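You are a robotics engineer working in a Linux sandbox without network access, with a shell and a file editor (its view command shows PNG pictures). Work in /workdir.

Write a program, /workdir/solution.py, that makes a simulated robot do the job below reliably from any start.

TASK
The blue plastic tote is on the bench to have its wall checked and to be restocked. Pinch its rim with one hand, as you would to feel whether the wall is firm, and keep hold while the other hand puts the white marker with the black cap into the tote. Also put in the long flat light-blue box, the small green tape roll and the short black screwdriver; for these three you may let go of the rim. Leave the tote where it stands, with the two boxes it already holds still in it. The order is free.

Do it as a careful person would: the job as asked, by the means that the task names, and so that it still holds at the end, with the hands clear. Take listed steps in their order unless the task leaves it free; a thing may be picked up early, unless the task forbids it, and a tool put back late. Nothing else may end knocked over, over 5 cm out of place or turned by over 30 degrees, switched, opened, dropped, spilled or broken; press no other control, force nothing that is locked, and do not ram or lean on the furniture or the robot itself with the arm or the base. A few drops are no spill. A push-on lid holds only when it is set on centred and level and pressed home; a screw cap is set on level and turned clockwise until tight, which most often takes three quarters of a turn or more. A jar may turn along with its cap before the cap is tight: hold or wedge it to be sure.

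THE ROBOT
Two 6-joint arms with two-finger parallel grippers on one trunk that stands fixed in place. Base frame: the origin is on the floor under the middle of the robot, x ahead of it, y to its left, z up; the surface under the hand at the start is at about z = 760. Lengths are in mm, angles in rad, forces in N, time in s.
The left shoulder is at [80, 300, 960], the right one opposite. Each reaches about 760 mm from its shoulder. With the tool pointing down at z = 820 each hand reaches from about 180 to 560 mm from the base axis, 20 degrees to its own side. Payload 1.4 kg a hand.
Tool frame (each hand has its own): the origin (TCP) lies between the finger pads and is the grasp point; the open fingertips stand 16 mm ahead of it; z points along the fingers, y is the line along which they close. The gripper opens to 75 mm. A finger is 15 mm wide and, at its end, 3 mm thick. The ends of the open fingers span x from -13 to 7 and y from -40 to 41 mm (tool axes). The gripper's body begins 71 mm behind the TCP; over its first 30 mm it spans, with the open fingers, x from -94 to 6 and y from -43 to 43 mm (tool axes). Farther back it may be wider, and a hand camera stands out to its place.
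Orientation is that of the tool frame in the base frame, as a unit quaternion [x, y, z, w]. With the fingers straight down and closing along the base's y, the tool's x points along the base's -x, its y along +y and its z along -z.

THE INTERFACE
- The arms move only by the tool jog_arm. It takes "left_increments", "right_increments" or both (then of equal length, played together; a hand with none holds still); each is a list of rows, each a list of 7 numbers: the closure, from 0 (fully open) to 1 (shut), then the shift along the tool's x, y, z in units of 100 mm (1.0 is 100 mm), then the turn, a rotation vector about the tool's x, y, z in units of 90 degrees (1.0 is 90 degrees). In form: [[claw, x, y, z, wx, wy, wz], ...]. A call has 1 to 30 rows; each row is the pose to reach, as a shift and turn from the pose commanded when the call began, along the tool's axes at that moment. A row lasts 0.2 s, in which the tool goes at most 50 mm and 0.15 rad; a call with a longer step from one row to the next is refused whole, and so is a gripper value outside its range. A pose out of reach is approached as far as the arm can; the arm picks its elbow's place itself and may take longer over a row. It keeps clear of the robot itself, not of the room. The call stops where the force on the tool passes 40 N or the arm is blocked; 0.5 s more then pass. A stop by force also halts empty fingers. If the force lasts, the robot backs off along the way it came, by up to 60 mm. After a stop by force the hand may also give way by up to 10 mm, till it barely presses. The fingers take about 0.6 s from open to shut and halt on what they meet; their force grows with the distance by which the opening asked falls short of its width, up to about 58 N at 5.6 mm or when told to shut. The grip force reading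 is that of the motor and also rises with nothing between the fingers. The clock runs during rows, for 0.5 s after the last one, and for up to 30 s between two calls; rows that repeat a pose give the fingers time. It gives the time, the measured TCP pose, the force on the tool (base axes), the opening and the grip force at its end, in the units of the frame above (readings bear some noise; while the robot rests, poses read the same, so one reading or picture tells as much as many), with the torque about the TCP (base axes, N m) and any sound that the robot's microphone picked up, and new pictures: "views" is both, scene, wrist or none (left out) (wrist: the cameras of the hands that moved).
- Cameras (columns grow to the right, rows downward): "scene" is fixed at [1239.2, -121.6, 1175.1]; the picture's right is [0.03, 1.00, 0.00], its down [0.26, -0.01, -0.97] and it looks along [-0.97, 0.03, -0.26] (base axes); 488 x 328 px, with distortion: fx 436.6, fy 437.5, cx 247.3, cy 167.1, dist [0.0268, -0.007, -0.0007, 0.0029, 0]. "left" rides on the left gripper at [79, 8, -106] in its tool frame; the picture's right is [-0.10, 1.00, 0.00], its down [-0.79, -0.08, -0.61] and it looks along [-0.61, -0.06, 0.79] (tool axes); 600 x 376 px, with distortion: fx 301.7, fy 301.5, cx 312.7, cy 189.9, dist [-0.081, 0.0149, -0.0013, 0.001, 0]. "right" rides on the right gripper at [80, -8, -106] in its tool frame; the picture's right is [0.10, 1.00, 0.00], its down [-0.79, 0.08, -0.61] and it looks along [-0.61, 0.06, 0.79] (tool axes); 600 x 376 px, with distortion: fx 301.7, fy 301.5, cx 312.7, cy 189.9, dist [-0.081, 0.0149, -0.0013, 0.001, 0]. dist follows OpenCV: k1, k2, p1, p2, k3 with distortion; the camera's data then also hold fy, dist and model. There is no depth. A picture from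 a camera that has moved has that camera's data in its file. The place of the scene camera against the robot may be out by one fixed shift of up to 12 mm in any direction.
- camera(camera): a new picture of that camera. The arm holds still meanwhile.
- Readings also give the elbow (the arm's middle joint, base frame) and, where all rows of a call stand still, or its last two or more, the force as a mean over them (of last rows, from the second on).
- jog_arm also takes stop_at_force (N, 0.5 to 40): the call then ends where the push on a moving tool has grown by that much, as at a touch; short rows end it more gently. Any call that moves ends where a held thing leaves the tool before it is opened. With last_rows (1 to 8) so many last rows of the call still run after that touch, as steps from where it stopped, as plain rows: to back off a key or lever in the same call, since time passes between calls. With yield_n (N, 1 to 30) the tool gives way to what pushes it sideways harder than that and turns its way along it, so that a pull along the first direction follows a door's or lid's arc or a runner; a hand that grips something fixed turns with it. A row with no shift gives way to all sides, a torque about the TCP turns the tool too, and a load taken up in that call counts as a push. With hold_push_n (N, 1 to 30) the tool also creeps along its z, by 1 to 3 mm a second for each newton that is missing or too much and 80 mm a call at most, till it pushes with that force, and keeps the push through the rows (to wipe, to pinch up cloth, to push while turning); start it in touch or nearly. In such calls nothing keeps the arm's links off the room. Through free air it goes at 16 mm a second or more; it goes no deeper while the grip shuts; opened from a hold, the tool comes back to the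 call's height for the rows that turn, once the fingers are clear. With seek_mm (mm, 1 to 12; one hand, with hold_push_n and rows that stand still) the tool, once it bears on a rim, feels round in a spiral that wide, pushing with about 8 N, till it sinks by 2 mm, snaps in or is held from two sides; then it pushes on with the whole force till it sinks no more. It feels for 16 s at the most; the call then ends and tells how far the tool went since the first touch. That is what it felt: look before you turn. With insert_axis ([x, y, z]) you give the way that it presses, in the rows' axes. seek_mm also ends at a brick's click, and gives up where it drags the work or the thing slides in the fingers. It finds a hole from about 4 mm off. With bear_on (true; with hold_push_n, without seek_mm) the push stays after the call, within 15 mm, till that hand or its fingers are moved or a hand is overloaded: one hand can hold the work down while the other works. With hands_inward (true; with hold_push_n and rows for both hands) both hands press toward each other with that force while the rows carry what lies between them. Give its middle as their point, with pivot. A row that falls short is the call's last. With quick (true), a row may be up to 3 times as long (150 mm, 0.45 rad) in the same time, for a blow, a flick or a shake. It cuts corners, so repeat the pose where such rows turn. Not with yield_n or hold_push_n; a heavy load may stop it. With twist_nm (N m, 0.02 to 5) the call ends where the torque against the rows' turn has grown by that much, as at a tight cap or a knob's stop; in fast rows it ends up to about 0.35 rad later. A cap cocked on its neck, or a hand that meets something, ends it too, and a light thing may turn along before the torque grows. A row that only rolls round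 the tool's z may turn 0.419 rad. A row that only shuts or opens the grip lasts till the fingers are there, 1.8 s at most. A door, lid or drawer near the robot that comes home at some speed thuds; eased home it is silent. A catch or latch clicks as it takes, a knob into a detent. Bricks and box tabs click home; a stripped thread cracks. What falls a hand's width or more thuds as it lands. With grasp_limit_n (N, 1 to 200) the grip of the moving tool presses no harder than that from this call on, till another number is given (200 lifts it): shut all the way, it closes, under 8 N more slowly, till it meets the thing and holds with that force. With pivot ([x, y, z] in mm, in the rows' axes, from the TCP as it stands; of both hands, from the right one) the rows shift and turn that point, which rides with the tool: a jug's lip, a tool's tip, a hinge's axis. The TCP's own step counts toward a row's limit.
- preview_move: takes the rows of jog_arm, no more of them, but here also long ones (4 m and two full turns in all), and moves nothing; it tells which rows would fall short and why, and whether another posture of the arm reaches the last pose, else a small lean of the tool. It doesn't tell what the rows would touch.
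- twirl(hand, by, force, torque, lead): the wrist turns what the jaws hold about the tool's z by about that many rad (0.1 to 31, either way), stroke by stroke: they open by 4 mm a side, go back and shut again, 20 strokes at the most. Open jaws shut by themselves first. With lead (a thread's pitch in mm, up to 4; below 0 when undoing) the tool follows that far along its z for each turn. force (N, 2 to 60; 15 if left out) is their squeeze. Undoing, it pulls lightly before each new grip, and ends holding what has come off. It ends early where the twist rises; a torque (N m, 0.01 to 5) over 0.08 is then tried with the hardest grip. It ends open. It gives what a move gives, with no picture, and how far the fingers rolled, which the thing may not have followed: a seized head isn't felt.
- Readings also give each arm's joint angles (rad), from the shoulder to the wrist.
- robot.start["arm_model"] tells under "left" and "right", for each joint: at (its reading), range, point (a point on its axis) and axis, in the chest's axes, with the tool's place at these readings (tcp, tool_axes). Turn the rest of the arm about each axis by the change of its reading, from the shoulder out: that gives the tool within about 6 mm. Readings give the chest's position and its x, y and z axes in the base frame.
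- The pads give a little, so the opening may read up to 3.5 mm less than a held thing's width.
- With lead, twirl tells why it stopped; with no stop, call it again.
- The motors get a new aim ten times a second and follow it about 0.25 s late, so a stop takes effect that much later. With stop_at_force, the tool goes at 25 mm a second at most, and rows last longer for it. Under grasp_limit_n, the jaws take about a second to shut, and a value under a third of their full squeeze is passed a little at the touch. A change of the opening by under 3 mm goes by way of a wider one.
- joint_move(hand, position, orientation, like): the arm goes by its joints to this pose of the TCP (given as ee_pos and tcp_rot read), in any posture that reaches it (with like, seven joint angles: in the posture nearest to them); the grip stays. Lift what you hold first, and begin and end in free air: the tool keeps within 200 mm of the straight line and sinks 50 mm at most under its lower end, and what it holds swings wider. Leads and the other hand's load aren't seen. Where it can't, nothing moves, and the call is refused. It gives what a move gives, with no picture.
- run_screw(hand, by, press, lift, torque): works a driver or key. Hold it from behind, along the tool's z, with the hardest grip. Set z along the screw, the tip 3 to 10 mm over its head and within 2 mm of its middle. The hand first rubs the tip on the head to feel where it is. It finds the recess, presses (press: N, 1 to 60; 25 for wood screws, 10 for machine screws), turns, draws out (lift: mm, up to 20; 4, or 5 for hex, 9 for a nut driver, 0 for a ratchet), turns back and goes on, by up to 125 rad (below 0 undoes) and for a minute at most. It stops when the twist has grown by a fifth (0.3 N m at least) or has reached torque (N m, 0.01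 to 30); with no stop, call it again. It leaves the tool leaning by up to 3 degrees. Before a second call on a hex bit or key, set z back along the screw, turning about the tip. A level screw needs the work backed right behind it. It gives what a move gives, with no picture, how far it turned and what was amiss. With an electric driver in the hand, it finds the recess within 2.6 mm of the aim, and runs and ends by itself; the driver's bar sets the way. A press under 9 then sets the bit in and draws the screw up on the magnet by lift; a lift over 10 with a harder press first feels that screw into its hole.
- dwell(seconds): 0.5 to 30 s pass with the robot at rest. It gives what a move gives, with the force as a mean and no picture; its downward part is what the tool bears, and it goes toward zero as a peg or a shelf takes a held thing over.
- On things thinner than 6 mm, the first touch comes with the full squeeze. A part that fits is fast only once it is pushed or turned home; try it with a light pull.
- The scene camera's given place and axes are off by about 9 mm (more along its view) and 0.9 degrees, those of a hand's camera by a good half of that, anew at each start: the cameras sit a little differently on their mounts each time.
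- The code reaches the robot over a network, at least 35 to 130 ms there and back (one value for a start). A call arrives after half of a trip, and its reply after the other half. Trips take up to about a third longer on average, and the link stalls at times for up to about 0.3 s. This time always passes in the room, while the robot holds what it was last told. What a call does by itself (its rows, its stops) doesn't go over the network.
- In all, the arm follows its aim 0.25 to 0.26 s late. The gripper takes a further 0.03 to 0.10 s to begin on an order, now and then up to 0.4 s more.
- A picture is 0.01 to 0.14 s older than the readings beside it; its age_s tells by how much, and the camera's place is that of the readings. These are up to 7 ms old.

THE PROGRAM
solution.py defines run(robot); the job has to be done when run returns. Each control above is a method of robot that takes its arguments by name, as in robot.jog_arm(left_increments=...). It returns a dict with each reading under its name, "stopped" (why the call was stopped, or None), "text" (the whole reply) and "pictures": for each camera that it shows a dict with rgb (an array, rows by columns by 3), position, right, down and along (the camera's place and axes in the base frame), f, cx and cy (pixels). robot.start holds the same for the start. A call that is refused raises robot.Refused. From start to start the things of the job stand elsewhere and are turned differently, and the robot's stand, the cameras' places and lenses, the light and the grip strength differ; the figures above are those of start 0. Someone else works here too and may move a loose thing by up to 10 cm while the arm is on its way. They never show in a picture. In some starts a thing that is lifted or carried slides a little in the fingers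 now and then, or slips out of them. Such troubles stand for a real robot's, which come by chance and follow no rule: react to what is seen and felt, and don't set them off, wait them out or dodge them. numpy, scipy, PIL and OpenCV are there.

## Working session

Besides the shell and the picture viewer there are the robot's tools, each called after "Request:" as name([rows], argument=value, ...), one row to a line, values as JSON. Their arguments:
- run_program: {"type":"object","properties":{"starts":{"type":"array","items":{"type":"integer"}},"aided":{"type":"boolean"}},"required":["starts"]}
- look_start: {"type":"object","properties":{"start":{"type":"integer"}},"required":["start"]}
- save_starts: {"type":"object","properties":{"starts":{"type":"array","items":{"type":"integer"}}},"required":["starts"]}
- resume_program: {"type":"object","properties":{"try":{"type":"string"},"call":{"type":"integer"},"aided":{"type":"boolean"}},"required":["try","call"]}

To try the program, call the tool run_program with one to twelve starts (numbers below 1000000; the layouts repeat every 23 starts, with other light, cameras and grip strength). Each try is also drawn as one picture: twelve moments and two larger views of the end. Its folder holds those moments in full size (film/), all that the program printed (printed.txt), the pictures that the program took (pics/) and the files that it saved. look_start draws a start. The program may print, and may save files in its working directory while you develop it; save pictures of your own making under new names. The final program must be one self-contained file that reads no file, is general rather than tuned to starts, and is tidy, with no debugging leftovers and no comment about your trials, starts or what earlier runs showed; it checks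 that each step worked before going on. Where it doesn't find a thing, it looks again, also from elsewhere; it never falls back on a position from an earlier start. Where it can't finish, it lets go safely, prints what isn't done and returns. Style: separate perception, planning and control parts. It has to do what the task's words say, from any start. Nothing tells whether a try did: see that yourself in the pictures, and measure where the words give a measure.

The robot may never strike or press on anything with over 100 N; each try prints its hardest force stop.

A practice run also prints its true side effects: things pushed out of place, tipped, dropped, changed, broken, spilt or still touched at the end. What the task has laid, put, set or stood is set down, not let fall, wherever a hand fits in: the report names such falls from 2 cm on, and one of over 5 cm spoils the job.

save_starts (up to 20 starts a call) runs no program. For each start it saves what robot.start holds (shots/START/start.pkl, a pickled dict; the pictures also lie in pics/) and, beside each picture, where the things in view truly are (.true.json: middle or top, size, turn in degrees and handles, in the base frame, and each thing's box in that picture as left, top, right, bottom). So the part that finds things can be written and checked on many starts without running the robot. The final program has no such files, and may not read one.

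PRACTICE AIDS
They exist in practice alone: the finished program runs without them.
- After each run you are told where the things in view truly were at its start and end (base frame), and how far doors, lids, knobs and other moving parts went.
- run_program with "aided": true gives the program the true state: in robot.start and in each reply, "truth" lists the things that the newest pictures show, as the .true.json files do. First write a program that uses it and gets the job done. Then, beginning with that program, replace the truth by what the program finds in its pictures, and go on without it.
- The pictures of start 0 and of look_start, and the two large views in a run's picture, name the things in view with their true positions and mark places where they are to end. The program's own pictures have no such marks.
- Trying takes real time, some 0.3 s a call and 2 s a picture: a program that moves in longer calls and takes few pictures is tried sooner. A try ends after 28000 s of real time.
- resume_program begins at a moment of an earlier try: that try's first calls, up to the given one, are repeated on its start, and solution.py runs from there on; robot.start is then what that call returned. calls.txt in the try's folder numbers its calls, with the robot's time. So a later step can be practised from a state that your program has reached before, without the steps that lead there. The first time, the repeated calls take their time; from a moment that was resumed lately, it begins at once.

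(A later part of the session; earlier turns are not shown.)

View /workdir/runs/005_start2/film.png

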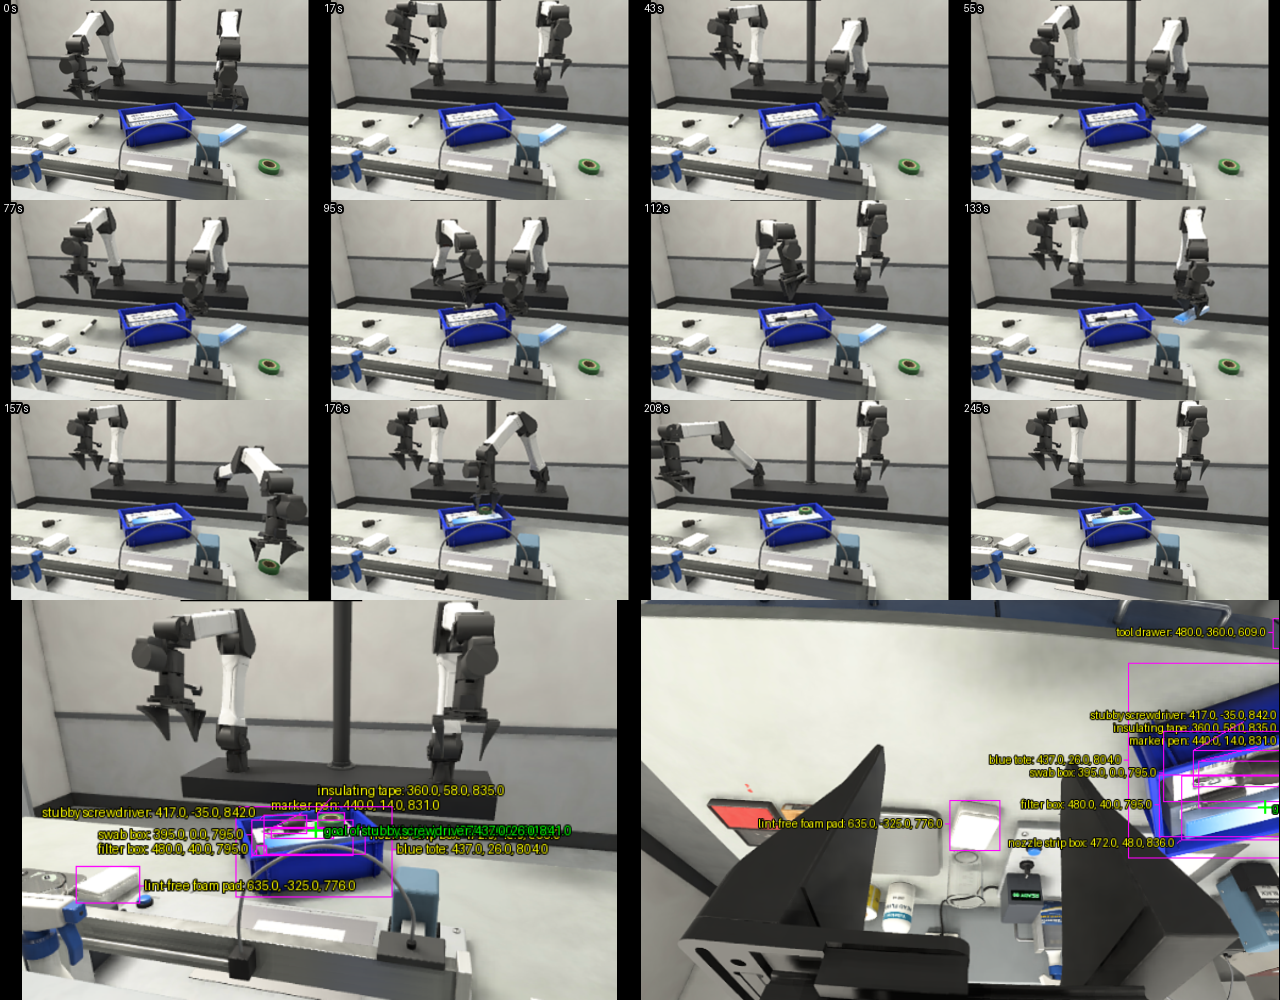

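```bash
cd /workdir; wc -l src/*; cut -c1-170 runs/005_start2/trace.txt | head -190
```

```text
  224 src/a_base.py
  141 src/b_things.py
  189 src/c_see.py
  193 src/d_world.py
  217 src/e_plan.py
  298 src/f_act.py
   81 src/z_dev.py
 1343 total
== survey 
  #1 t1.0 l n2 d[0. 0. 0.]  -> [399.1, 302.8, 884.9] gap 75.0 ff 0.1 F [0.5, 0.0, 0.3]  left joints allow a turn about the tool's z of: [2.094, -2.094]
  #2 t2.0 l n2 d[ -0.2   0.2 -33.1]  -> [395.5, 302.6, 912.4] gap 75.0 ff 0.0 F [1.6, -0.4, -2.7]  left joints allow a turn about the tool's z of: [2.094, -2.094]
  #3 t3.9 l n7 d[  96.4   38.1 -116.6]  -> [303.0, 339.4, 1033.8] gap 75.0 ff 0.0 F [6.4, -1.9, 2.5]  left joints allow a turn about the tool's z of: [2.443, -1.92]
  #4 t4.7 l n1 d[0. 0. 0.]  -> [302.5, 339.8, 1033.7] gap 75.0 ff 0.0 F [3.5, -0.3, 2.4]  left joints allow a turn about the tool's z of: [2.443, -1.92]
  #5 t6.3 l n5 d[-38.2 -73.2  15.2]  -> [364.2, 292.9, 1028.8] gap 75.0 ff 0.1 F [-1.5, 0.7, 0.4]  left joints allow a turn about the tool's z of: [2.094, -2.094]
  #6 t7.1 l n1 d[0. 0. 0.]  -> [364.2, 292.9, 1028.9] gap 75.0 ff 0.1 F [-2.0, 1.4, -2.1]  left joints allow a turn about the tool's z of: [2.094, -2.094]
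  #7 t8.9 l n6 d[ 60.4 -91.3 -27.9]  -> [306.9, 201.1, 1030.0] gap 75.0 ff 0.0 F [2.2, 0.4, 1.6]  left joints allow a turn about the tool's z of: [1.92, -2.443]
  #8 t9.6 l n1 d[0. 0. 0.]  -> [306.8, 201.1, 1030.0] gap 75.0 ff 0.1 F [2.8, 0.2, 2.4]  left joints allow a turn about the tool's z of: [1.92, -2.443]
  #9 t11.6 l n7 d[105.9  97.9 -10.7]  -> [281.2, 336.1, 1001.6] gap 75.0 ff 0.1 F [0.2, -0.3, 0.6]  left joints allow a turn about the tool's z of: [1.92, -2.443]
      SEE blue tot 760 at [433.2  11.8] 30 err [ -2.8 -15.2] -1.5 | s0.86 v0.92 st2.3; s0.64 v0.92 st2.9;
      SEE marker 760 at [ 381.9 -293.8] 169 err [ -8.1 -14.8] -14.6 | s0.61 v1.00 st0.6; s0.61 v1.00 st2.0;
      no  light-bl 760  | s0.59 v0.40 st2.2; s0.95 v0.28 st1.9;
      no  tape rol 760  | s0.00 v0.00 st0.0;
      no  screwdri 760  | s0.00 v0.00 st0.0;
    obs0 left hand err [ 7.4 -2.7  2.8] [ 1.   2.5 -0.6] change [ 7.4 -2.7  2.8] [ 1.   2.5 -0.6]
      SEE blue tot 760 at [424.7  15.6] 32 err [-11.3 -11.4] -0.3 | s0.84 v0.39 st1.2;
      no  light-bl 760  | s0.96 v0.44 st1.5; s0.97 v0.44 st1.6;
      SEE tape rol 760 at [593.3 448. ] 2 err [-10.7  -6. ] 73.7 | s0.94 v1.00 st0.4; s0.92 v1.00 st0.9;
      no  screwdri 760  | s0.00 v0.00 st0.0;
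    obs1 left hand err [16.2 -1.3 -3.2] [ 0.7  3.1 -1.5] change [ 8.4 -0.5 -5.9] [ 0.4  0.4 -1.2]
      SEE blue tot 760 at [420.1  18.5] 31 err [-15.9  -8.5] -0.7 | s0.86 v0.23 st1.2;
      SEE light-bl 760 at [380.5 339.6] -33 err [-17.5  -2.4] -0.4 | s0.92 v1.00 st2.1; s0.79 v1.00 st2.0;
      SEE tape rol 760 at [592.4 445.3] 1 err [-11.6  -8.7] 73.1 | s0.88 v1.00 st0.2;
      no  screwdri 760  | s0.00 v0.00 st0.0;
    obs2 left hand err [19.8  0.6 -6.9] [ 0.1  3.6 -0.4] change [ 4.1 -0.7 -4.3] [-0.2  0.4  1.1]
  #10 t13.2 r n2 d[0. 0. 0.]  -> [397.3, -300.5, 884.6] gap 75.0 ff 0.1 F [-0.6, 0.8, 1.0]  right joints allow a turn about the tool's z of: [2.094, -2.094]
  #11 t14.1 r n2 d[ -0.1  -0.2 -33.4]  -> [395.4, -301.2, 909.3] gap 75.0 ff 0.1 F [-0.3, 0.3, -1.3]  right joints allow a turn about the tool's z of: [2.094, -2.094]
  #12 t16.1 r n7 d[  97.6  -38.9 -118.9]  -> [302.3, -337.5, 1034.9] gap 75.0 ff 0.0 F [1.0, 0.9, 0.1]  right joints allow a turn about the tool's z of: [1.92, -2.443]
  #13 t16.9 r n1 d[0. 0. 0.]  -> [302.3, -337.5, 1034.8] gap 75.0 ff 0.0 F [1.6, 0.4, 0.8]  right joints allow a turn about the tool's z of: [1.92, -2.443]
  #14 t18.5 r n5 d[-39.   71.1  16.8]  -> [363.7, -293.3, 1028.9] gap 75.0 ff 0.1 F [-3.1, -1.3, -1.1]  right joints allow a turn about the tool's z of: [2.094, -2.094]
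  #15 t19.2 r n1 d[0. 0. 0.]  -> [363.6, -293.3, 1029.0] gap 75.0 ff 0.1 F [-2.6, -1.7, -2.6]  right joints allow a turn about the tool's z of: [2.094, -2.094]
  #16 t21.0 r n6 d[ 59.4  92.1 -27.3]  -> [306.3, -199.0, 1032.3] gap 75.0 ff 0.0 F [3.5, 1.0, 2.0]  right joints allow a turn about the tool's z of: [2.443, -1.92]
  #17 t21.8 r n1 d[0. 0. 0.]  -> [306.3, -199.0, 1032.3] gap 75.0 ff 0.0 F [1.5, 0.0, 2.9]  right joints allow a turn about the tool's z of: [2.443, -1.92]
  #18 t23.8 r n7 d[ 107.1 -100.3   -9.3]  -> [280.6, -339.1, 1004.1] gap 75.0 ff 0.1 F [-2.6, 1.6, -0.5]  right joints allow a turn about the tool's z of: [2.443, -1.92]
      SEE blue tot 760 at [433.1  34. ] 34 err [-2.9  7. ] 1.8 | s0.85 v0.90 st2.6;
      SEE light-bl 760 at [379.7 355.2] -31 err [-18.3  13.2] 2.1 | s0.81 v0.68 st0.8;
      no  screwdri 760  | s0.00 v0.00 st0.0;
    obs3 right hand err [ 4.2  1.7 -5.6] [-1.1 -1.6 -0.5] change [ 4.2  1.7 -5.6] [-1.1 -1.6 -0.5]
      SEE screwdri 760 at [ 466.4 -462.5] 163 err [3.4 4.5] 0.9 | s0.87 v0.68 st2.5; s0.87 v0.69 st0.7;
    obs4 right hand err [ 4.2  0.2 -6.2] [-1.4 -1.3 -0.4] change [-0.1 -0.1  0.5] [-0.  0.  0.]
      SEE marker 760 at [ 397.1 -275.8] -177 err [7.1 3.2] -0.5 | s0.69 v0.63 st1.7;
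      SEE screwdri 760 at [ 463.  -460.3] 161 err [0.  6.7] -1.0 | s0.89 v1.00 st0.5;
    obs5 right hand err [ 6.9  1.  -5.4] [-1.5 -1.1 -0. ] change [ 1.2  1.5 -0.5] [ 0.1 -0.1  0.3]
== pinch_rim 
  #19 t36.5 l n8 d[-108.  -176.1   98.8]  -> [404.8, 162.6, 926.0] gap 75.0 ff 0.1 F [-6.4, 1.2, -1.4]  left joints allow a turn about the tool's z of: [2.967, -1.222]
  #20 t37.3 l n1 d[0. 0. 0.]  -> [404.8, 162.6, 926.0] gap 75.0 ff 0.1 F [-4.5, 1.2, -1.5]  left joints allow a turn about the tool's z of: [2.967, -1.222]
      SEE blue tot 760 at [430.9  34.3] 33 err [-5.1  7.3] 1.5 | s1.00 v0.30 st0.5;
      SEE light-bl 760 at [378.5 352.6] -31 err [-19.5  10.6] 2.2 | s0.75 v0.77 st0.9;
    obs6 left hand err [ 2.3 17.2 -6.5] [-1.6  2.5 -4.1] change [ 3.2 -2.6  1.7] [-0.3  0.1 -0.4]
  #21 t38.7 l n1 d[ 0.6 -0.7 14.5]  -> [401.4, 158.9, 911.6] gap 38.0 ff 0.1 F [1.2, -0.5, 0.6]  left joints allow a turn about the tool's z of: [2.967, -1.222]
  #22 t39.7 l n2 d[-7.2  1.5 35.8]  -> [404.5, 158.7, 881.9] gap 38.0 ff 0.1 F [3.1, 0.0, 1.3]  left joints allow a turn about the tool's z of: [2.967, -1.222]
  #23 t40.4 l n1 d[0. 0. 0.]  -> [403.5, 158.9, 880.9] gap 38.0 ff 0.1 F [-0.2, -0.6, 1.4]  left joints allow a turn about the tool's z of: [2.967, -1.222]
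      SEE blue tot 760 at [428.8  34.9] 34 err [-7.2  7.9] 1.6 | s1.00 v0.26 st0.3;
      SEE light-bl 760 at [386.3 364.6] -30 err [-11.7  22.6] 2.5 | s1.00 v0.68 st3.2;
    obs7 left hand err [ 2.9 16.  -5.3] [-1.6  2.4 -4. ] change [ 1.1 -1.3  1.4] [-0.  -0.   0.1]
  #24 t41.3 l n1 d[-2.9  3.2 14.2]  -> [403.6, 160.7, 865.1] gap 38.0 ff 0.1 F [0.3, -1.1, 0.4]  left joints allow a turn about the tool's z of: [2.967, -1.222]
  #25 t42.7 l n1 d[-2.6  1.8 19.6] F -> [404.9, 161.3, 846.3] gap 38.0 ff 0.0 F [0.5, 0.1, 1.7]  left joints allow a turn about the tool's z of: [2.967, -1.222]
  #26 t43.4 l n1 d[0. 0. 0.]  -> [404.8, 161.4, 846.1] gap 38.0 ff 0.0 F [-1.9, -0.7, 1.4]  left joints allow a turn about the tool's z of: [2.967, -1.222]
      SEE blue tot 760 at [428.9  34.8] 34 err [-7.1  7.8] 1.6 | s1.00 v0.23 st0.2;
    obs8 left hand err [ 3.1 14.9 -4.3] [-1.6  2.3 -3.8] change [ 0.5 -1.3  1.3] [-0.1 -0.   0.2]
  #27 t44.4 l n1 d[ 0.9  1.9 -0.4] F -> [402.2, 162.2, 843.6] gap 38.0 ff 0.0 F [0.7, -0.5, 0.7]  left joints allow a turn about the tool's z of: [2.967, -1.222]
  #28 t45.2 l n1 d[-0.5 -0.2 -3. ] F -> [401.6, 162.7, 841.9] gap 38.0 ff 0.0 F [1.2, -0.8, -0.5]  left joints allow a turn about the tool's z of: [2.967, -1.222]
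  #29 t46.0 l n1 d[-0.5 -1.1 -4.6] F -> [402.0, 163.4, 843.7] gap 38.0 ff 0.0 F [2.4, -1.4, -0.5]  left joints allow a turn about the tool's z of: [2.967, -1.222]
  #30 t46.8 l n1 d[ 0.  -1.5 -2.7] F -> [400.7, 162.3, 845.7] gap 38.0 ff 0.0 F [1.1, -0.9, -1.4]  left joints allow a turn about the tool's z of: [2.967, -1.222]
  #31 t49.9 l n4 d[0. 0. 0.]  -> [402.4, 162.9, 847.1] gap 11.6 ff 23.5 F [2.6, -0.5, 0.2]  left joints allow a turn about the tool's z of: [2.967, -1.222]
== pick_up marker right cost 0.8 spot [  1.3 -22. ] -90 tilt 17 slack 60 goal [443.1  10.8 845.2]
  #32 t55.4 r n5 d[-98.1  59.4  94.7]  -> [387.6, -281.1, 929.7] gap 75.0 ff 0.0 F [-4.9, -1.9, -0.7]  right joints allow a turn about the tool's z of: [2.094, -2.094]
  #33 t56.2 r n1 d[0. 0. 0.]  -> [387.6, -281.0, 929.7] gap 75.0 ff 0.1 F [-3.9, -0.3, -1.6]  right joints allow a turn about the tool's z of: [2.094, -2.094]
      SEE blue tot 760 at [429.   34.8] 34 err [-7.   7.8] 1.6 | s0.71 v0.25 st0.2;
      SEE marker 760 at [ 390.  -275.7] -175 err [0.  3.3] 0.5 | s1.00 v0.48 st0.7;
      SEE screwdri 760 at [ 462.9 -459.8] 161 err [-0.1  7.2] -1.0 | s0.70 v1.00 st0.6;
    obs9 right hand err [ 4.8  4.3 -5.5] [-1.2 -1.1 -0.1] change [0.6 0.9 1.9] [-0.1 -0.  -0.2]
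  #34 t57.1 r n1 d[ 2.3  1.3 15.7]  -> [395.5, -279.3, 915.9] gap 41.9 ff 0.1 F [0.1, -0.7, 2.0]  right joints allow a turn about the tool's z of: [2.094, -2.094]
  #35 t58.5 r n4 d[ 35.4   2.4 102.8]  -> [387.4, -281.4, 806.8] gap 41.9 ff 0.0 F [0.3, -0.6, 2.8]  right joints allow a turn about the tool's z of: [2.094, -2.094]
  #36 t59.2 r n1 d[0. 0. 0.]  -> [387.6, -281.2, 806.7] gap 41.9 ff 0.0 F [-0.3, 0.8, 1.8]  right joints allow a turn about the tool's z of: [2.094, -2.094]
      SEE marker 760 at [ 460.9 -273.2] -174 err [-1.1  2.8] 1.6 | s0.07 v0.78 st2.6; s0.73 v1.00 st1.1; s0.84 v1.00 st0.4;
      SEE screwdri 760 at [ 462.9 -459.4] 161 err [-0.1  7.6] -0.7 | s0.73 v0.61 st0.4;
    obs10 right hand err [ 1.7  4.5 -4.3] [-1.3 -0.9 -0. ] change [0.1 0.9 1.4] [-0.3  0.   0.1]
  #37 t60.8 r n4 d[ -27.5   -2.8 -104.6]  -> [383.0, -281.4, 905.3] gap 41.9 ff 0.0 F [0.7, 0.1, -2.2]  right joints allow a turn about the tool's z of: [2.094, -2.094]
!! the marker lies 66 mm from where it was thought to be
== pick_up marker right cost 0.8 spot [  1.3 -22. ] -90 tilt 17 slack 61 goal [442.7  10.5 845.2]
  #38 t66.5 r n3 d[-79.5  -1.9 -10.3]  -> [460.8, -276.4, 941.5] gap 74.9 ff 0.0 F [-8.8, 0.5, -2.8]  right joints allow a turn about the tool's z of: [2.094, -2.094]
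  #39 t67.3 r n1 d[0. 0. 0.]  -> [460.9, -276.4, 941.6] gap 74.9 ff 0.0 F [-5.2, -0.3, -1.3]  right joints allow a turn about the tool's z of: [2.094, -2.094]
      no  marker 760  | s1.00 v0.39 st0.4; s1.00 v0.40 st0.4; s0.98 v0.40 st0.3;
    obs11 right hand err [ 1.9  4.  -6.1] [-1.  -0.8 -0. ] change [ 0. -0.  0.] [-0.  0.  0.]
!! the marker isn't where it was
  #40 t69.4 r n7 d[ 133.9  -55.7 -125.6]  -> [311.4, -344.0, 1027.5] gap 74.9 ff 0.1 F [2.6, 0.7, 0.1]  right joints allow a turn about the tool's z of: [1.92, -2.443]
  #41 t70.2 r n1 d[0. 0. 0.]  -> [309.1, -344.5, 1027.1] gap 74.9 ff 0.1 F [1.3, 0.9, 1.8]  right joints allow a turn about the tool's z of: [1.92, -2.443]
      SEE marker 760 at [ 458.4 -273.5] -175 err [-3.6  2.5] 1.3 | s0.94 v1.00 st0.5; s0.96 v1.00 st0.7;
      SEE screwdri 760 at [ 463.2 -458.7] 161 err [0.2 8.3] -1.0 | s0.76 v1.00 st0.3;
    obs12 right hand err [ 3.5  2.9 -3.9] [-1.3 -0.8 -0.2] change [-0.8  1.  -0.5] [-0.4 -0.3 -0.3]
== pick_up marker right cost 0.8 spot [  1.3 -22. ] -90 tilt 17 slack 60 goal [443.   10.9 845.2]
  #42 t76.9 r n7 d[-78.7 124.5 115.6]  -> [450.5, -279.7, 934.5] gap 74.9 ff 0.1 F [-9.3, -1.1, -2.5]  right joints allow a turn about the tool's z of: [2.094, -2.094]
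  #43 t77.7 r n1 d[0. 0. 0.]  -> [452.4, -278.9, 935.0] gap 74.9 ff 0.1 F [-4.7, -0.4, -0.9]  right joints allow a turn about the tool's z of: [2.094, -2.094]
      SEE marker 760 at [ 460.3 -271.8] -174 err [-1.7  4.2] 1.6 | s1.00 v0.49 st0.4;
    obs13 right hand err [ 1.6  5.1 -6. ] [-1.  -0.7  0.1] change [1.1 1.1 0.5] [-0.1  0.2  0.3]
  #44 t78.6 r n1 d[ 0.3  1.6 23. ]  -> [457.6, -277.1, 916.4] gap 41.6 ff 0.0 F [-1.3, -0.4, 1.4]  right joints allow a turn about the tool's z of: [2.094, -2.094]
  #45 t80.0 r n4 d[ 29.1   1.8 106. ]  -> [457.6, -277.4, 803.6] gap 41.6 ff 0.1 F [-0.4, -1.5, 1.4]  right joints allow a turn about the tool's z of: [2.094, -2.094]
  #46 t80.8 r n1 d[0. 0. 0.]  -> [457.5, -277.3, 803.6] gap 41.6 ff 0.1 F [0.1, -0.4, 1.4]  right joints allow a turn about the tool's z of: [2.094, -2.094]
      SEE marker 760 at [ 461.9 -270.7] -174 err [-0.1  5.3] 2.1 | s0.83 v0.75 st2.8;
    obs14 right hand err [-3.7  6.   4. ] [-1.1 -2.1 -0.5] change [-2.8  1.  10.2] [-0.2 -1.3 -0.6]
  #47 t81.6 r n1 d[ 4.6  0.2 -3.2]  -> [449.4, -277.5, 803.4] gap 41.6 ff 0.0 F [-4.4, -0.4, 1.1]  right joints allow a turn about the tool's z of: [2.094, -2.094]
  #48 t82.4 r n1 d[-3.2 -0.3 -1.1]  -> [453.7, -277.2, 805.8] gap 41.6 ff 0.1 F [-4.3, -0.4, 0.1]  right joints allow a turn about the tool's z of: [2.094, -2.094]
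  #49 t83.9 r n1 d[ 6.8  0.2 22.9] F -> [453.3, -277.2, 786.2] gap 41.6 ff 0.0 F [0.5, -0.5, 1.7]  right joints allow a turn about the tool's z of: [2.094, -2.094]
  #50 t84.7 r n1 d[0. 0. 0.]  -> [453.2, -277.2, 786.2] gap 41.6 ff 0.0 F [0.2, -0.5, 1.7]  right joints allow a turn about the tool's z of: [2.094, -2.094]
      SEE marker 760 at [ 464.9 -269.4] -174 err [2.9 6.6] 2.2 | s0.79 v0.89 st2.0;
    obs15 right hand err [-4.4  7.   5. ] [-1.1 -3.3 -0.6] change [-0.7  1.1  1.9] [-0.1 -1.4 -0.1]
  #51 t85.6 r n1 d[-0.5 -0.3  3. ] F -> [451.2, -277.3, 779.1] gap 41.6 ff 0.1 F [-5.8, -0.2, 1.0]  right joints allow a turn about the tool's z of: [2.094, -2.094]
  #52 t86.5 r n1 d[-3.9 -0.5 -3.2] F -> [455.5, -277.3, 782.6] gap 41.6 ff 0.1 F [1.1, -0.8, 0.6]  right joints allow a turn about the tool's z of: [2.094, -2.094]
  #53 t89.4 r n4 d[0. 0. 0.]  -> [455.7, -277.4, 782.5] gap 16.0 ff 21.5 F [0.4, -0.3, -0.1]  right joints allow a turn about the tool's z of: [2.094, -2.094]
  #54 t90.8 r n4 d[ -22.6   -2.1 -107. ]  -> [453.0, -278.1, 883.3] gap 16.0 ff 21.8 F [0.6, -0.4, -3.8]  right joints allow a turn about the tool's z of: [2.094, -2.094]
== set_down marker right cost 0.8 spot [  1.3 -22. ] -90 tilt 17 slack 56 goal [446.1  14.6 845.2]
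  #55 t95.2 r n19 d[-21.1 282.1  -7.2]  -> [452.2, 4.4, 898.6] gap 16.0 ff 21.0 F [-1.8, -1.7, -0.8]  right joints allow a turn about the tool's z of: [1.396, -0.524]
  #56 t96.0 r n1 d[0. 0. 0.]  -> [452.2, 4.4, 898.5] gap 16.0 ff 20.9 F [-3.9, -4.0, -0.6]  right joints allow a turn about the tool's z of: [1.396, -0.524]
    in hand marker [-4.   0.1 -4.3] [-0.   0.   0.3]
      SEE blue tot 760 at [431.7  39. ] 34 err [-5.3 13. ] 2.1 | s1.00 v0.38 st0.6;
      SEE tape rol 760 at [582.8 476.4] 6 err [-21.2  22.4] 77.6 | s0.87 v1.00 st0.5;
    obs16 right hand err [-9.9 -0.2  0.9] [ 0.2 -0.9 -0.9] change [-1.2  4.2  0.8] [-1.   0.4  0. ]
  #57 t96.8 r n1 d[ 2.3  2.6 21.4]  -> [450.0, 7.8, 879.6] gap 16.0 ff 21.0 F [1.3, 0.9, 2.7]  right joints allow a turn about the tool's z of: [3.665, -0.524]
  #58 t97.6 r n1 d[2.4 0.4 2.2]  -> [449.8, 6.9, 875.7] gap 16.0 ff 21.5 F [-2.8, -1.9, -0.2]  right joints allow a turn about the tool's z of: [3.665, -0.524]
  #59 t99.5 r n2 d[ 8.6  3.4 29.5] F -> [451.1, 8.8, 850.4] gap 16.0 ff 21.6 F [2.8, 2.9, 2.7]  right joints allow a turn about the tool's z of: [3.665, -0.524]
  #60 t100.3 r n1 d[3.2 2.6 4.7] F -> [451.3, 8.3, 849.5] gap 16.0 ff 21.4 F [-2.3, 0.3, 4.6]  right joints allow a turn about the tool's z of: [3.665, -0.524]
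  #61 t101.1 r n1 d[2.4 2.5 4. ] F -> [451.4, 8.2, 849.4] gap 16.0 ff 21.3 F [-4.7, -2.3, 4.4]  right joints allow a turn about the tool's z of: [3.665, -0.524]
  #62 t101.9 r n1 d[2.3 2.5 4. ] F -> [451.6, 7.9, 849.2] gap 16.0 ff 21.2 F [-6.4, -2.4, 4.3]  right joints allow a turn about the tool's z of: [3.665, -0.524]
  #63 t102.7 r n1 d[1.9 2.5 3.9] F -> [451.9, 7.8, 848.9] gap 16.0 ff 21.5 F [-1.6, 0.9, 7.2]  right joints allow a turn about the tool's z of: [3.665, -0.524]
  #64 t103.8 r n2 d[0. 0. 0.]  -> [450.4, 6.5, 844.5] gap 25.7 ff 0.0 F [-1.3, -0.4, 6.7]  right joints allow a turn about the tool's z of: [3.665, -0.524]
  #65 t105.0 r n3 d[ -7.4  -3.9 -28.9]  -> [448.0, 0.1, 854.2] gap 25.7 ff 0.2 F [-0.1, -1.0, 0.7]  right joints allow a turn about the tool's z of: [3.665, -0.524]
  #66 t106.2 r n3 d[-20.   -6.8 -79.5]  -> [447.9, -0.3, 937.2] gap 75.0 ff 0.0 F [3.1, 2.3, 1.8]  right joints allow a turn about the tool's z of: [0.349, -0.524]
  #67 t106.9 r n1 d[0. 0. 0.]  -> [448.1, -0.5, 937.0] gap 75.0 ff 0.1 F [-2.1, -1.4, 0.7]  right joints allow a turn about the tool's z of: [0.349, -0.524]
      SEE blue tot 760 at [431.4  38.7] 34 err [-5.6 12.7] 2.9 | s1.00 v0.31 st0.4;
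      SEE tape rol 760 at [582.4 476.3] 6 err [-21.6  22.3] 78.4 | s0.92 v1.00 st0.2;
      SEE marker 826 at [441.   24.4] -56 err [-3.  12.4] 2.0 | s0.82 v0.67 st0.5;
    obs17 right hand err [-11.3  -0.3   1.2] [ 0. -1. -1.] change [-1.9  1.4  0.4] [-0.6 -0.1 -0.1]
== let_go_of_rim 
  #68 t108.2 l n2 d[0. 0. 0.]  -> [402.2, 162.9, 848.3] gap 38.2 ff 0.0 F [-0.9, 0.6, -2.4]  left joints allow a turn about the tool's z of: [1.745, -1.222]
  #69 t109.4 l n3 d[  8.8  -2.9 -65.2]  -> [398.8, 164.8, 911.5] gap 38.2 ff 0.0 F [1.1, -0.3, -1.9]  left joints allow a turn about the tool's z of: [2.967, -1.222]
  #70 t111.8 l n9 d[ 14.9 192.2 -97.1]  -> [302.4, 329.0, 1008.3] gap 75.0 ff 0.0 F [2.4, -1.2, 2.5]  left joints allow a turn about the tool's z of: [1.92, -2.443]
  #71 t116.4 r n20 d[ 168.   328.3 -136.6]  -> [274.9, -347.4, 1002.2] gap 75.0 ff 0.1 F [2.7, 0.0, 1.6]  right joints allow a turn about the tool's z of: [2.443, -1.92]
== pick_up light-blue box left cost 1.7 spot [48.  0.] -90 tilt 10 slack 47 goal [468.6  69.2 845. ]
  #72 t118.7 l n6 d[-74.3  28.3  95. ]  -> [398.0, 354.4, 936.8] gap 75.0 ff 0.1 F [-4.4, -0.5, -1.8]  left joints allow a turn about the tool's z of: [1.222, -2.967]
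  #73 t119.5 l n1 d[0. 0. 0.]  -> [398.0, 354.4, 936.8] gap 75.0 ff 0.1 F [-4.9, -1.4, -0.8]  left joints allow a turn about the tool's z of: [1.222, -2.967]
      SEE blue tot 760 at [431.3  39. ] 34 err [-5.7 13. ] 2.9 | s0.86 v0.57 st0.7;
      SEE light-bl 760 at [377.2 358.9] -30 err [-20.8  16.9] 2.5 | s1.00 v0.64 st1.0;
      SEE tape rol 760 at [582.5 477.7] 6 err [-21.5  23.7] 78.1 | s1.00 v1.00 st0.4;
      SEE screwdri 760 at [ 468.6 -454.5] 161 err [ 5.6 12.5] -0.7 | s0.96 v0.82 st0.7;
      SEE marker 826 at [438.2  25.5] -56 err [-5.8 13.5] 1.6 | s0.73 v0.60 st0.9;
    obs18 left hand err [25.   2.4 -5.5] [ 2.5  2.4 -3.9] change [ 1.9  1.7 -0.7] [1.  0.1 0.2]
  #74 t120.4 l n1 d[  1.4 -10.6  18.5]  -> [397.6, 346.2, 918.1] gap 75.0 ff 0.1 F [6.2, 0.9, 1.2]  left joints allow a turn about the tool's z of: [1.396, -2.967]
  #75 t121.8 l n4 d[ 24.7  -7.8 101.2]  -> [397.6, 343.4, 818.8] gap 75.0 ff 0.0 F [-2.4, -0.3, 2.0]  left joints allow a turn about the tool's z of: [1.396, -2.967]
  #76 t122.6 l n1 d[0. 0. 0.]  -> [397.5, 343.2, 818.8] gap 75.0 ff 0.1 F [-0.6, 1.1, 1.2]  left joints allow a turn about the tool's z of: [1.396, -2.967]
      SEE light-bl 760 at [379.6 359.1] -31 err [-18.4  17.1] 2.1 | s0.97 v0.70 st0.5;
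      SEE tape rol 760 at [582.8 477.7] 6 err [-21.2  23.7] 78.3 | s0.99 v0.68 st0.4;
    obs19 left hand err [25.1  1.7 -7. ] [ 2.4  2.8 -3.9] change [ 1.2 -1.  -1.4] [0.3 0.2 0. ]
  #77 t123.4 l n1 d[ 6.3 -0.1 15.3]  -> [394.7, 344.6, 802.9] gap 75.0 ff 0.1 F [-1.0, 0.2, 2.5]  left joints allow a turn about the tool's z of: [1.396, -2.967]
  #78 t125.0 l n1 d[ 5.2 -0.  24.9] F -> [396.5, 345.5, 778.8] gap 75.0 ff 0.1 F [4.0, 0.0, 2.8]  left joints allow a turn about the tool's z of: [1.396, -2.967]
  #79 t125.8 l n1 d[0. 0. 0.]  -> [396.4, 345.5, 778.7] gap 75.0 ff 0.0 F [3.7, -0.2, 3.2]  left joints allow a turn about the tool's z of: [1.396, -2.967]
      SEE light-bl 760 at [379.5 358.9] -31 err [-18.5  16.9] 2.2 | s0.82 v0.61 st0.4;
    obs20 left hand err [25.9  0.5 -7.8] [ 2.3  2.6 -3.8] change [ 1.3 -1.3 -0.8] [ 0.  -0.1  0.1]
  #80 t126.7 l n1 d[-0.5  0.9  2. ] F -> [396.4, 345.6, 778.4] gap 75.0 ff 0.1 F [-0.2, -0.2, 4.7]  left joints allow a turn about the tool's z of: [1.396, -2.967]
  #81 t127.5 l n1 d[-0.6  0.8  1.7] F -> [396.3, 345.4, 778.1] gap 74.9 ff 0.1 F [-5.3, -0.2, 5.0]  left joints allow a turn about the tool's z of: [1.396, -2.967]
  #82 t128.2 l n1 d[-0.6  1.   1.4] F -> [396.4, 345.8, 777.8] gap 74.8 ff 0.1 F [-6.0, -2.1, 8.0]  left joints allow a turn about the tool's z of: [1.396, -2.967]
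  #83 t131.4 l n4 d[0. 0. 0.]  -> [398.5, 346.5, 777.8] gap 45.7 ff 21.9 F [-2.0, -0.7, 6.6]  left joints allow a turn about the tool's z of: [1.396, -2.967]
  #84 t132.8 l n4 d[ -23.8    5.8 -106.1]  -> [395.7, 347.4, 869.6] gap 45.7 ff 21.4 F [-0.6, 0.1, -3.0]  left joints allow a turn about the tool's z of: [1.396, -2.967]
== set_down light-blue box left cost 1.7 spot [48.  0.] -90 tilt 10 slack 48 goal [468.2  69.3 845. ]
  #85 t135.6 l n11 d[-234.6 -213.7   22.9]  -> [470.9, 41.6, 893.9] gap 45.7 ff 21.9 F [-10.8, 7.7, -2.3]  left joints allow a turn about the tool's z of: [1.571, -2.618]
  #86 t136.3 l n1 d[0. 0. 0.]  -> [470.9, 41.6, 894.3] gap 45.7 ff 22.1 F [-5.9, 4.0, -2.0]  left joints allow a turn about the tool's z of: [1.571, -2.618]
    in hand light-blue box [-0.2 -0.  -1.8] [-0.1  0.1 -0.1]
      SEE blue tot 760 at [430.7  38.9] 34 err [-6.3 12.9] 2.8 | s0.64 v0.31 st0.3;
    obs21 left hand err [25.4 13.3 -8.2] [ 1.2  3.4 -4.1] change [-0.  -1.3 -1.5] [ 0.1  0.3 -0.4]
  #87 t137.2 l n1 d[ 3.9 -3.  20. ]  -> [472.0, 39.2, 875.6] gap 45.7 ff 22.1 F [-5.4, 3.2, 0.2]  left joints allow a turn about the tool's z of: [1.571, -2.618]
  #88 t138.0 l n1 d[ 2.  -1.6  1.2]  -> [468.7, 39.5, 870.3] gap 45.7 ff 21.7 F [1.8, -0.5, 0.4]  left joints allow a turn about the tool's z of: [1.571, -2.618]
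  #89 t138.8 l n1 d[-1.   1.2 -3.5]  -> [468.5, 39.4, 873.2] gap 45.7 ff 21.7 F [-5.2, 4.4, -2.2]  left joints allow a turn about the tool's z of: [1.571, -2.618]
  #90 t140.6 l n2 d[ 6.8  0.3 30.5] F -> [471.3, 38.4, 849.0] gap 45.7 ff 21.8 F [-1.0, 0.0, 1.2]  left joints allow a turn about the tool's z of: [1.571, -2.618]
  #91 t141.5 l n1 d[ 3.7 -1.   6.2] F -> [470.5, 37.2, 846.5] gap 45.7 ff 21.9 F [-5.8, 4.4, 1.5]  left joints allow a turn about the tool's z of: [1.571, -2.618]
  #92 t142.3 l n1 d[3.7 0.4 3.7] F -> [471.2, 38.7, 846.3] gap 45.7 ff 22.4 F [1.6, -2.0, 5.3]  left joints allow a turn about the tool's z of: [1.571, -2.618]
  #93 t143.1 l n1 d[ 2.8 -1.   3.6] F -> [471.2, 39.0, 845.9] gap 45.7 ff 21.8 F [-0.8, 0.0, 6.0]  left joints allow a turn about the tool's z of: [1.571, -2.618]
  #94 t143.9 l n1 d[ 2.4 -1.1  3.3] F -> [471.1, 39.2, 845.6] gap 45.7 ff 21.8 F [-1.0, 0.6, 4.8]  left joints allow a turn about the tool's z of: [1.571, -2.618]
  #95 t145.3 l n2 d[0. 0. 0.]  -> [472.5, 38.4, 847.4] gap 54.9 ff 0.3 F [1.7, -0.6, 0.8]  left hand out of reach, approached as far as the arm can: row 1 (row 1: the arm
  #96 t146.5 l n3 d[ -7.4   1.3 -29.1]  -> [463.9, 45.2, 849.4] gap 54.8 ff 0.0 F [-2.8, 1.7, -1.9]  left joints allow a turn about the tool's z of: [1.571, -2.618]
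  #97 t147.7 l n3 d[-20.3   3.3 -83.6]  -> [463.7, 45.2, 944.4] gap 74.7 ff 0.1 F [-10.4, 6.6, -4.1]  left joints allow a turn about the tool's z of: [1.571, -2.618]
  #98 t148.4 l n1 d[0. 0. 0.]  -> [463.6, 45.4, 943.9] gap 74.7 ff 0.0 F [-6.0, 4.0, -2.5]  left joints allow a turn about the tool's z of: [1.571, -2.618]
      SEE blue tot 760 at [431.4  37.6] 34 err [-5.6 11.6] 2.8 | s1.00 v0.38 st0.8;
      SEE light-bl 826 at [465.2  61.4] -57 err [-6.8 13.4] 2.1 | s0.96 v0.68 st1.4;
    obs22 left hand err [23.2  6.  -4.9] [ 1.3  3.6 -4. ] change [-1.6 -7.3  3. ] [0.2 0.4 0.1]
== let_go_of_rim 
== pick_up tape roll left cost 1.1 spot [-48.  66.] 0 tilt 20 slack 84 goal [349.2  62.3 845.4]
  #99 t152.6 l n15 d[293.5 302.6 -56.7]  -> [578.0, 452.2, 943.9] gap 74.7 ff 0.1 F [-13.3, -4.5, -4.1]  left joints allow a turn about the tool's z of: [1.745, -2.269]
  #100 t153.4 l n1 d[0. 0. 0.]  -> [575.7, 452.0, 938.4] gap 74.7 ff 0.0 F [-9.1, -3.0, -3.6]  left joints allow a turn about the tool's z of: [1.745, -2.269]
      SEE tape rol 760 at [583.9 477.5] 7 err [-20.1  23.5] 78.9 | s0.99 v0.91 st0.8;
```

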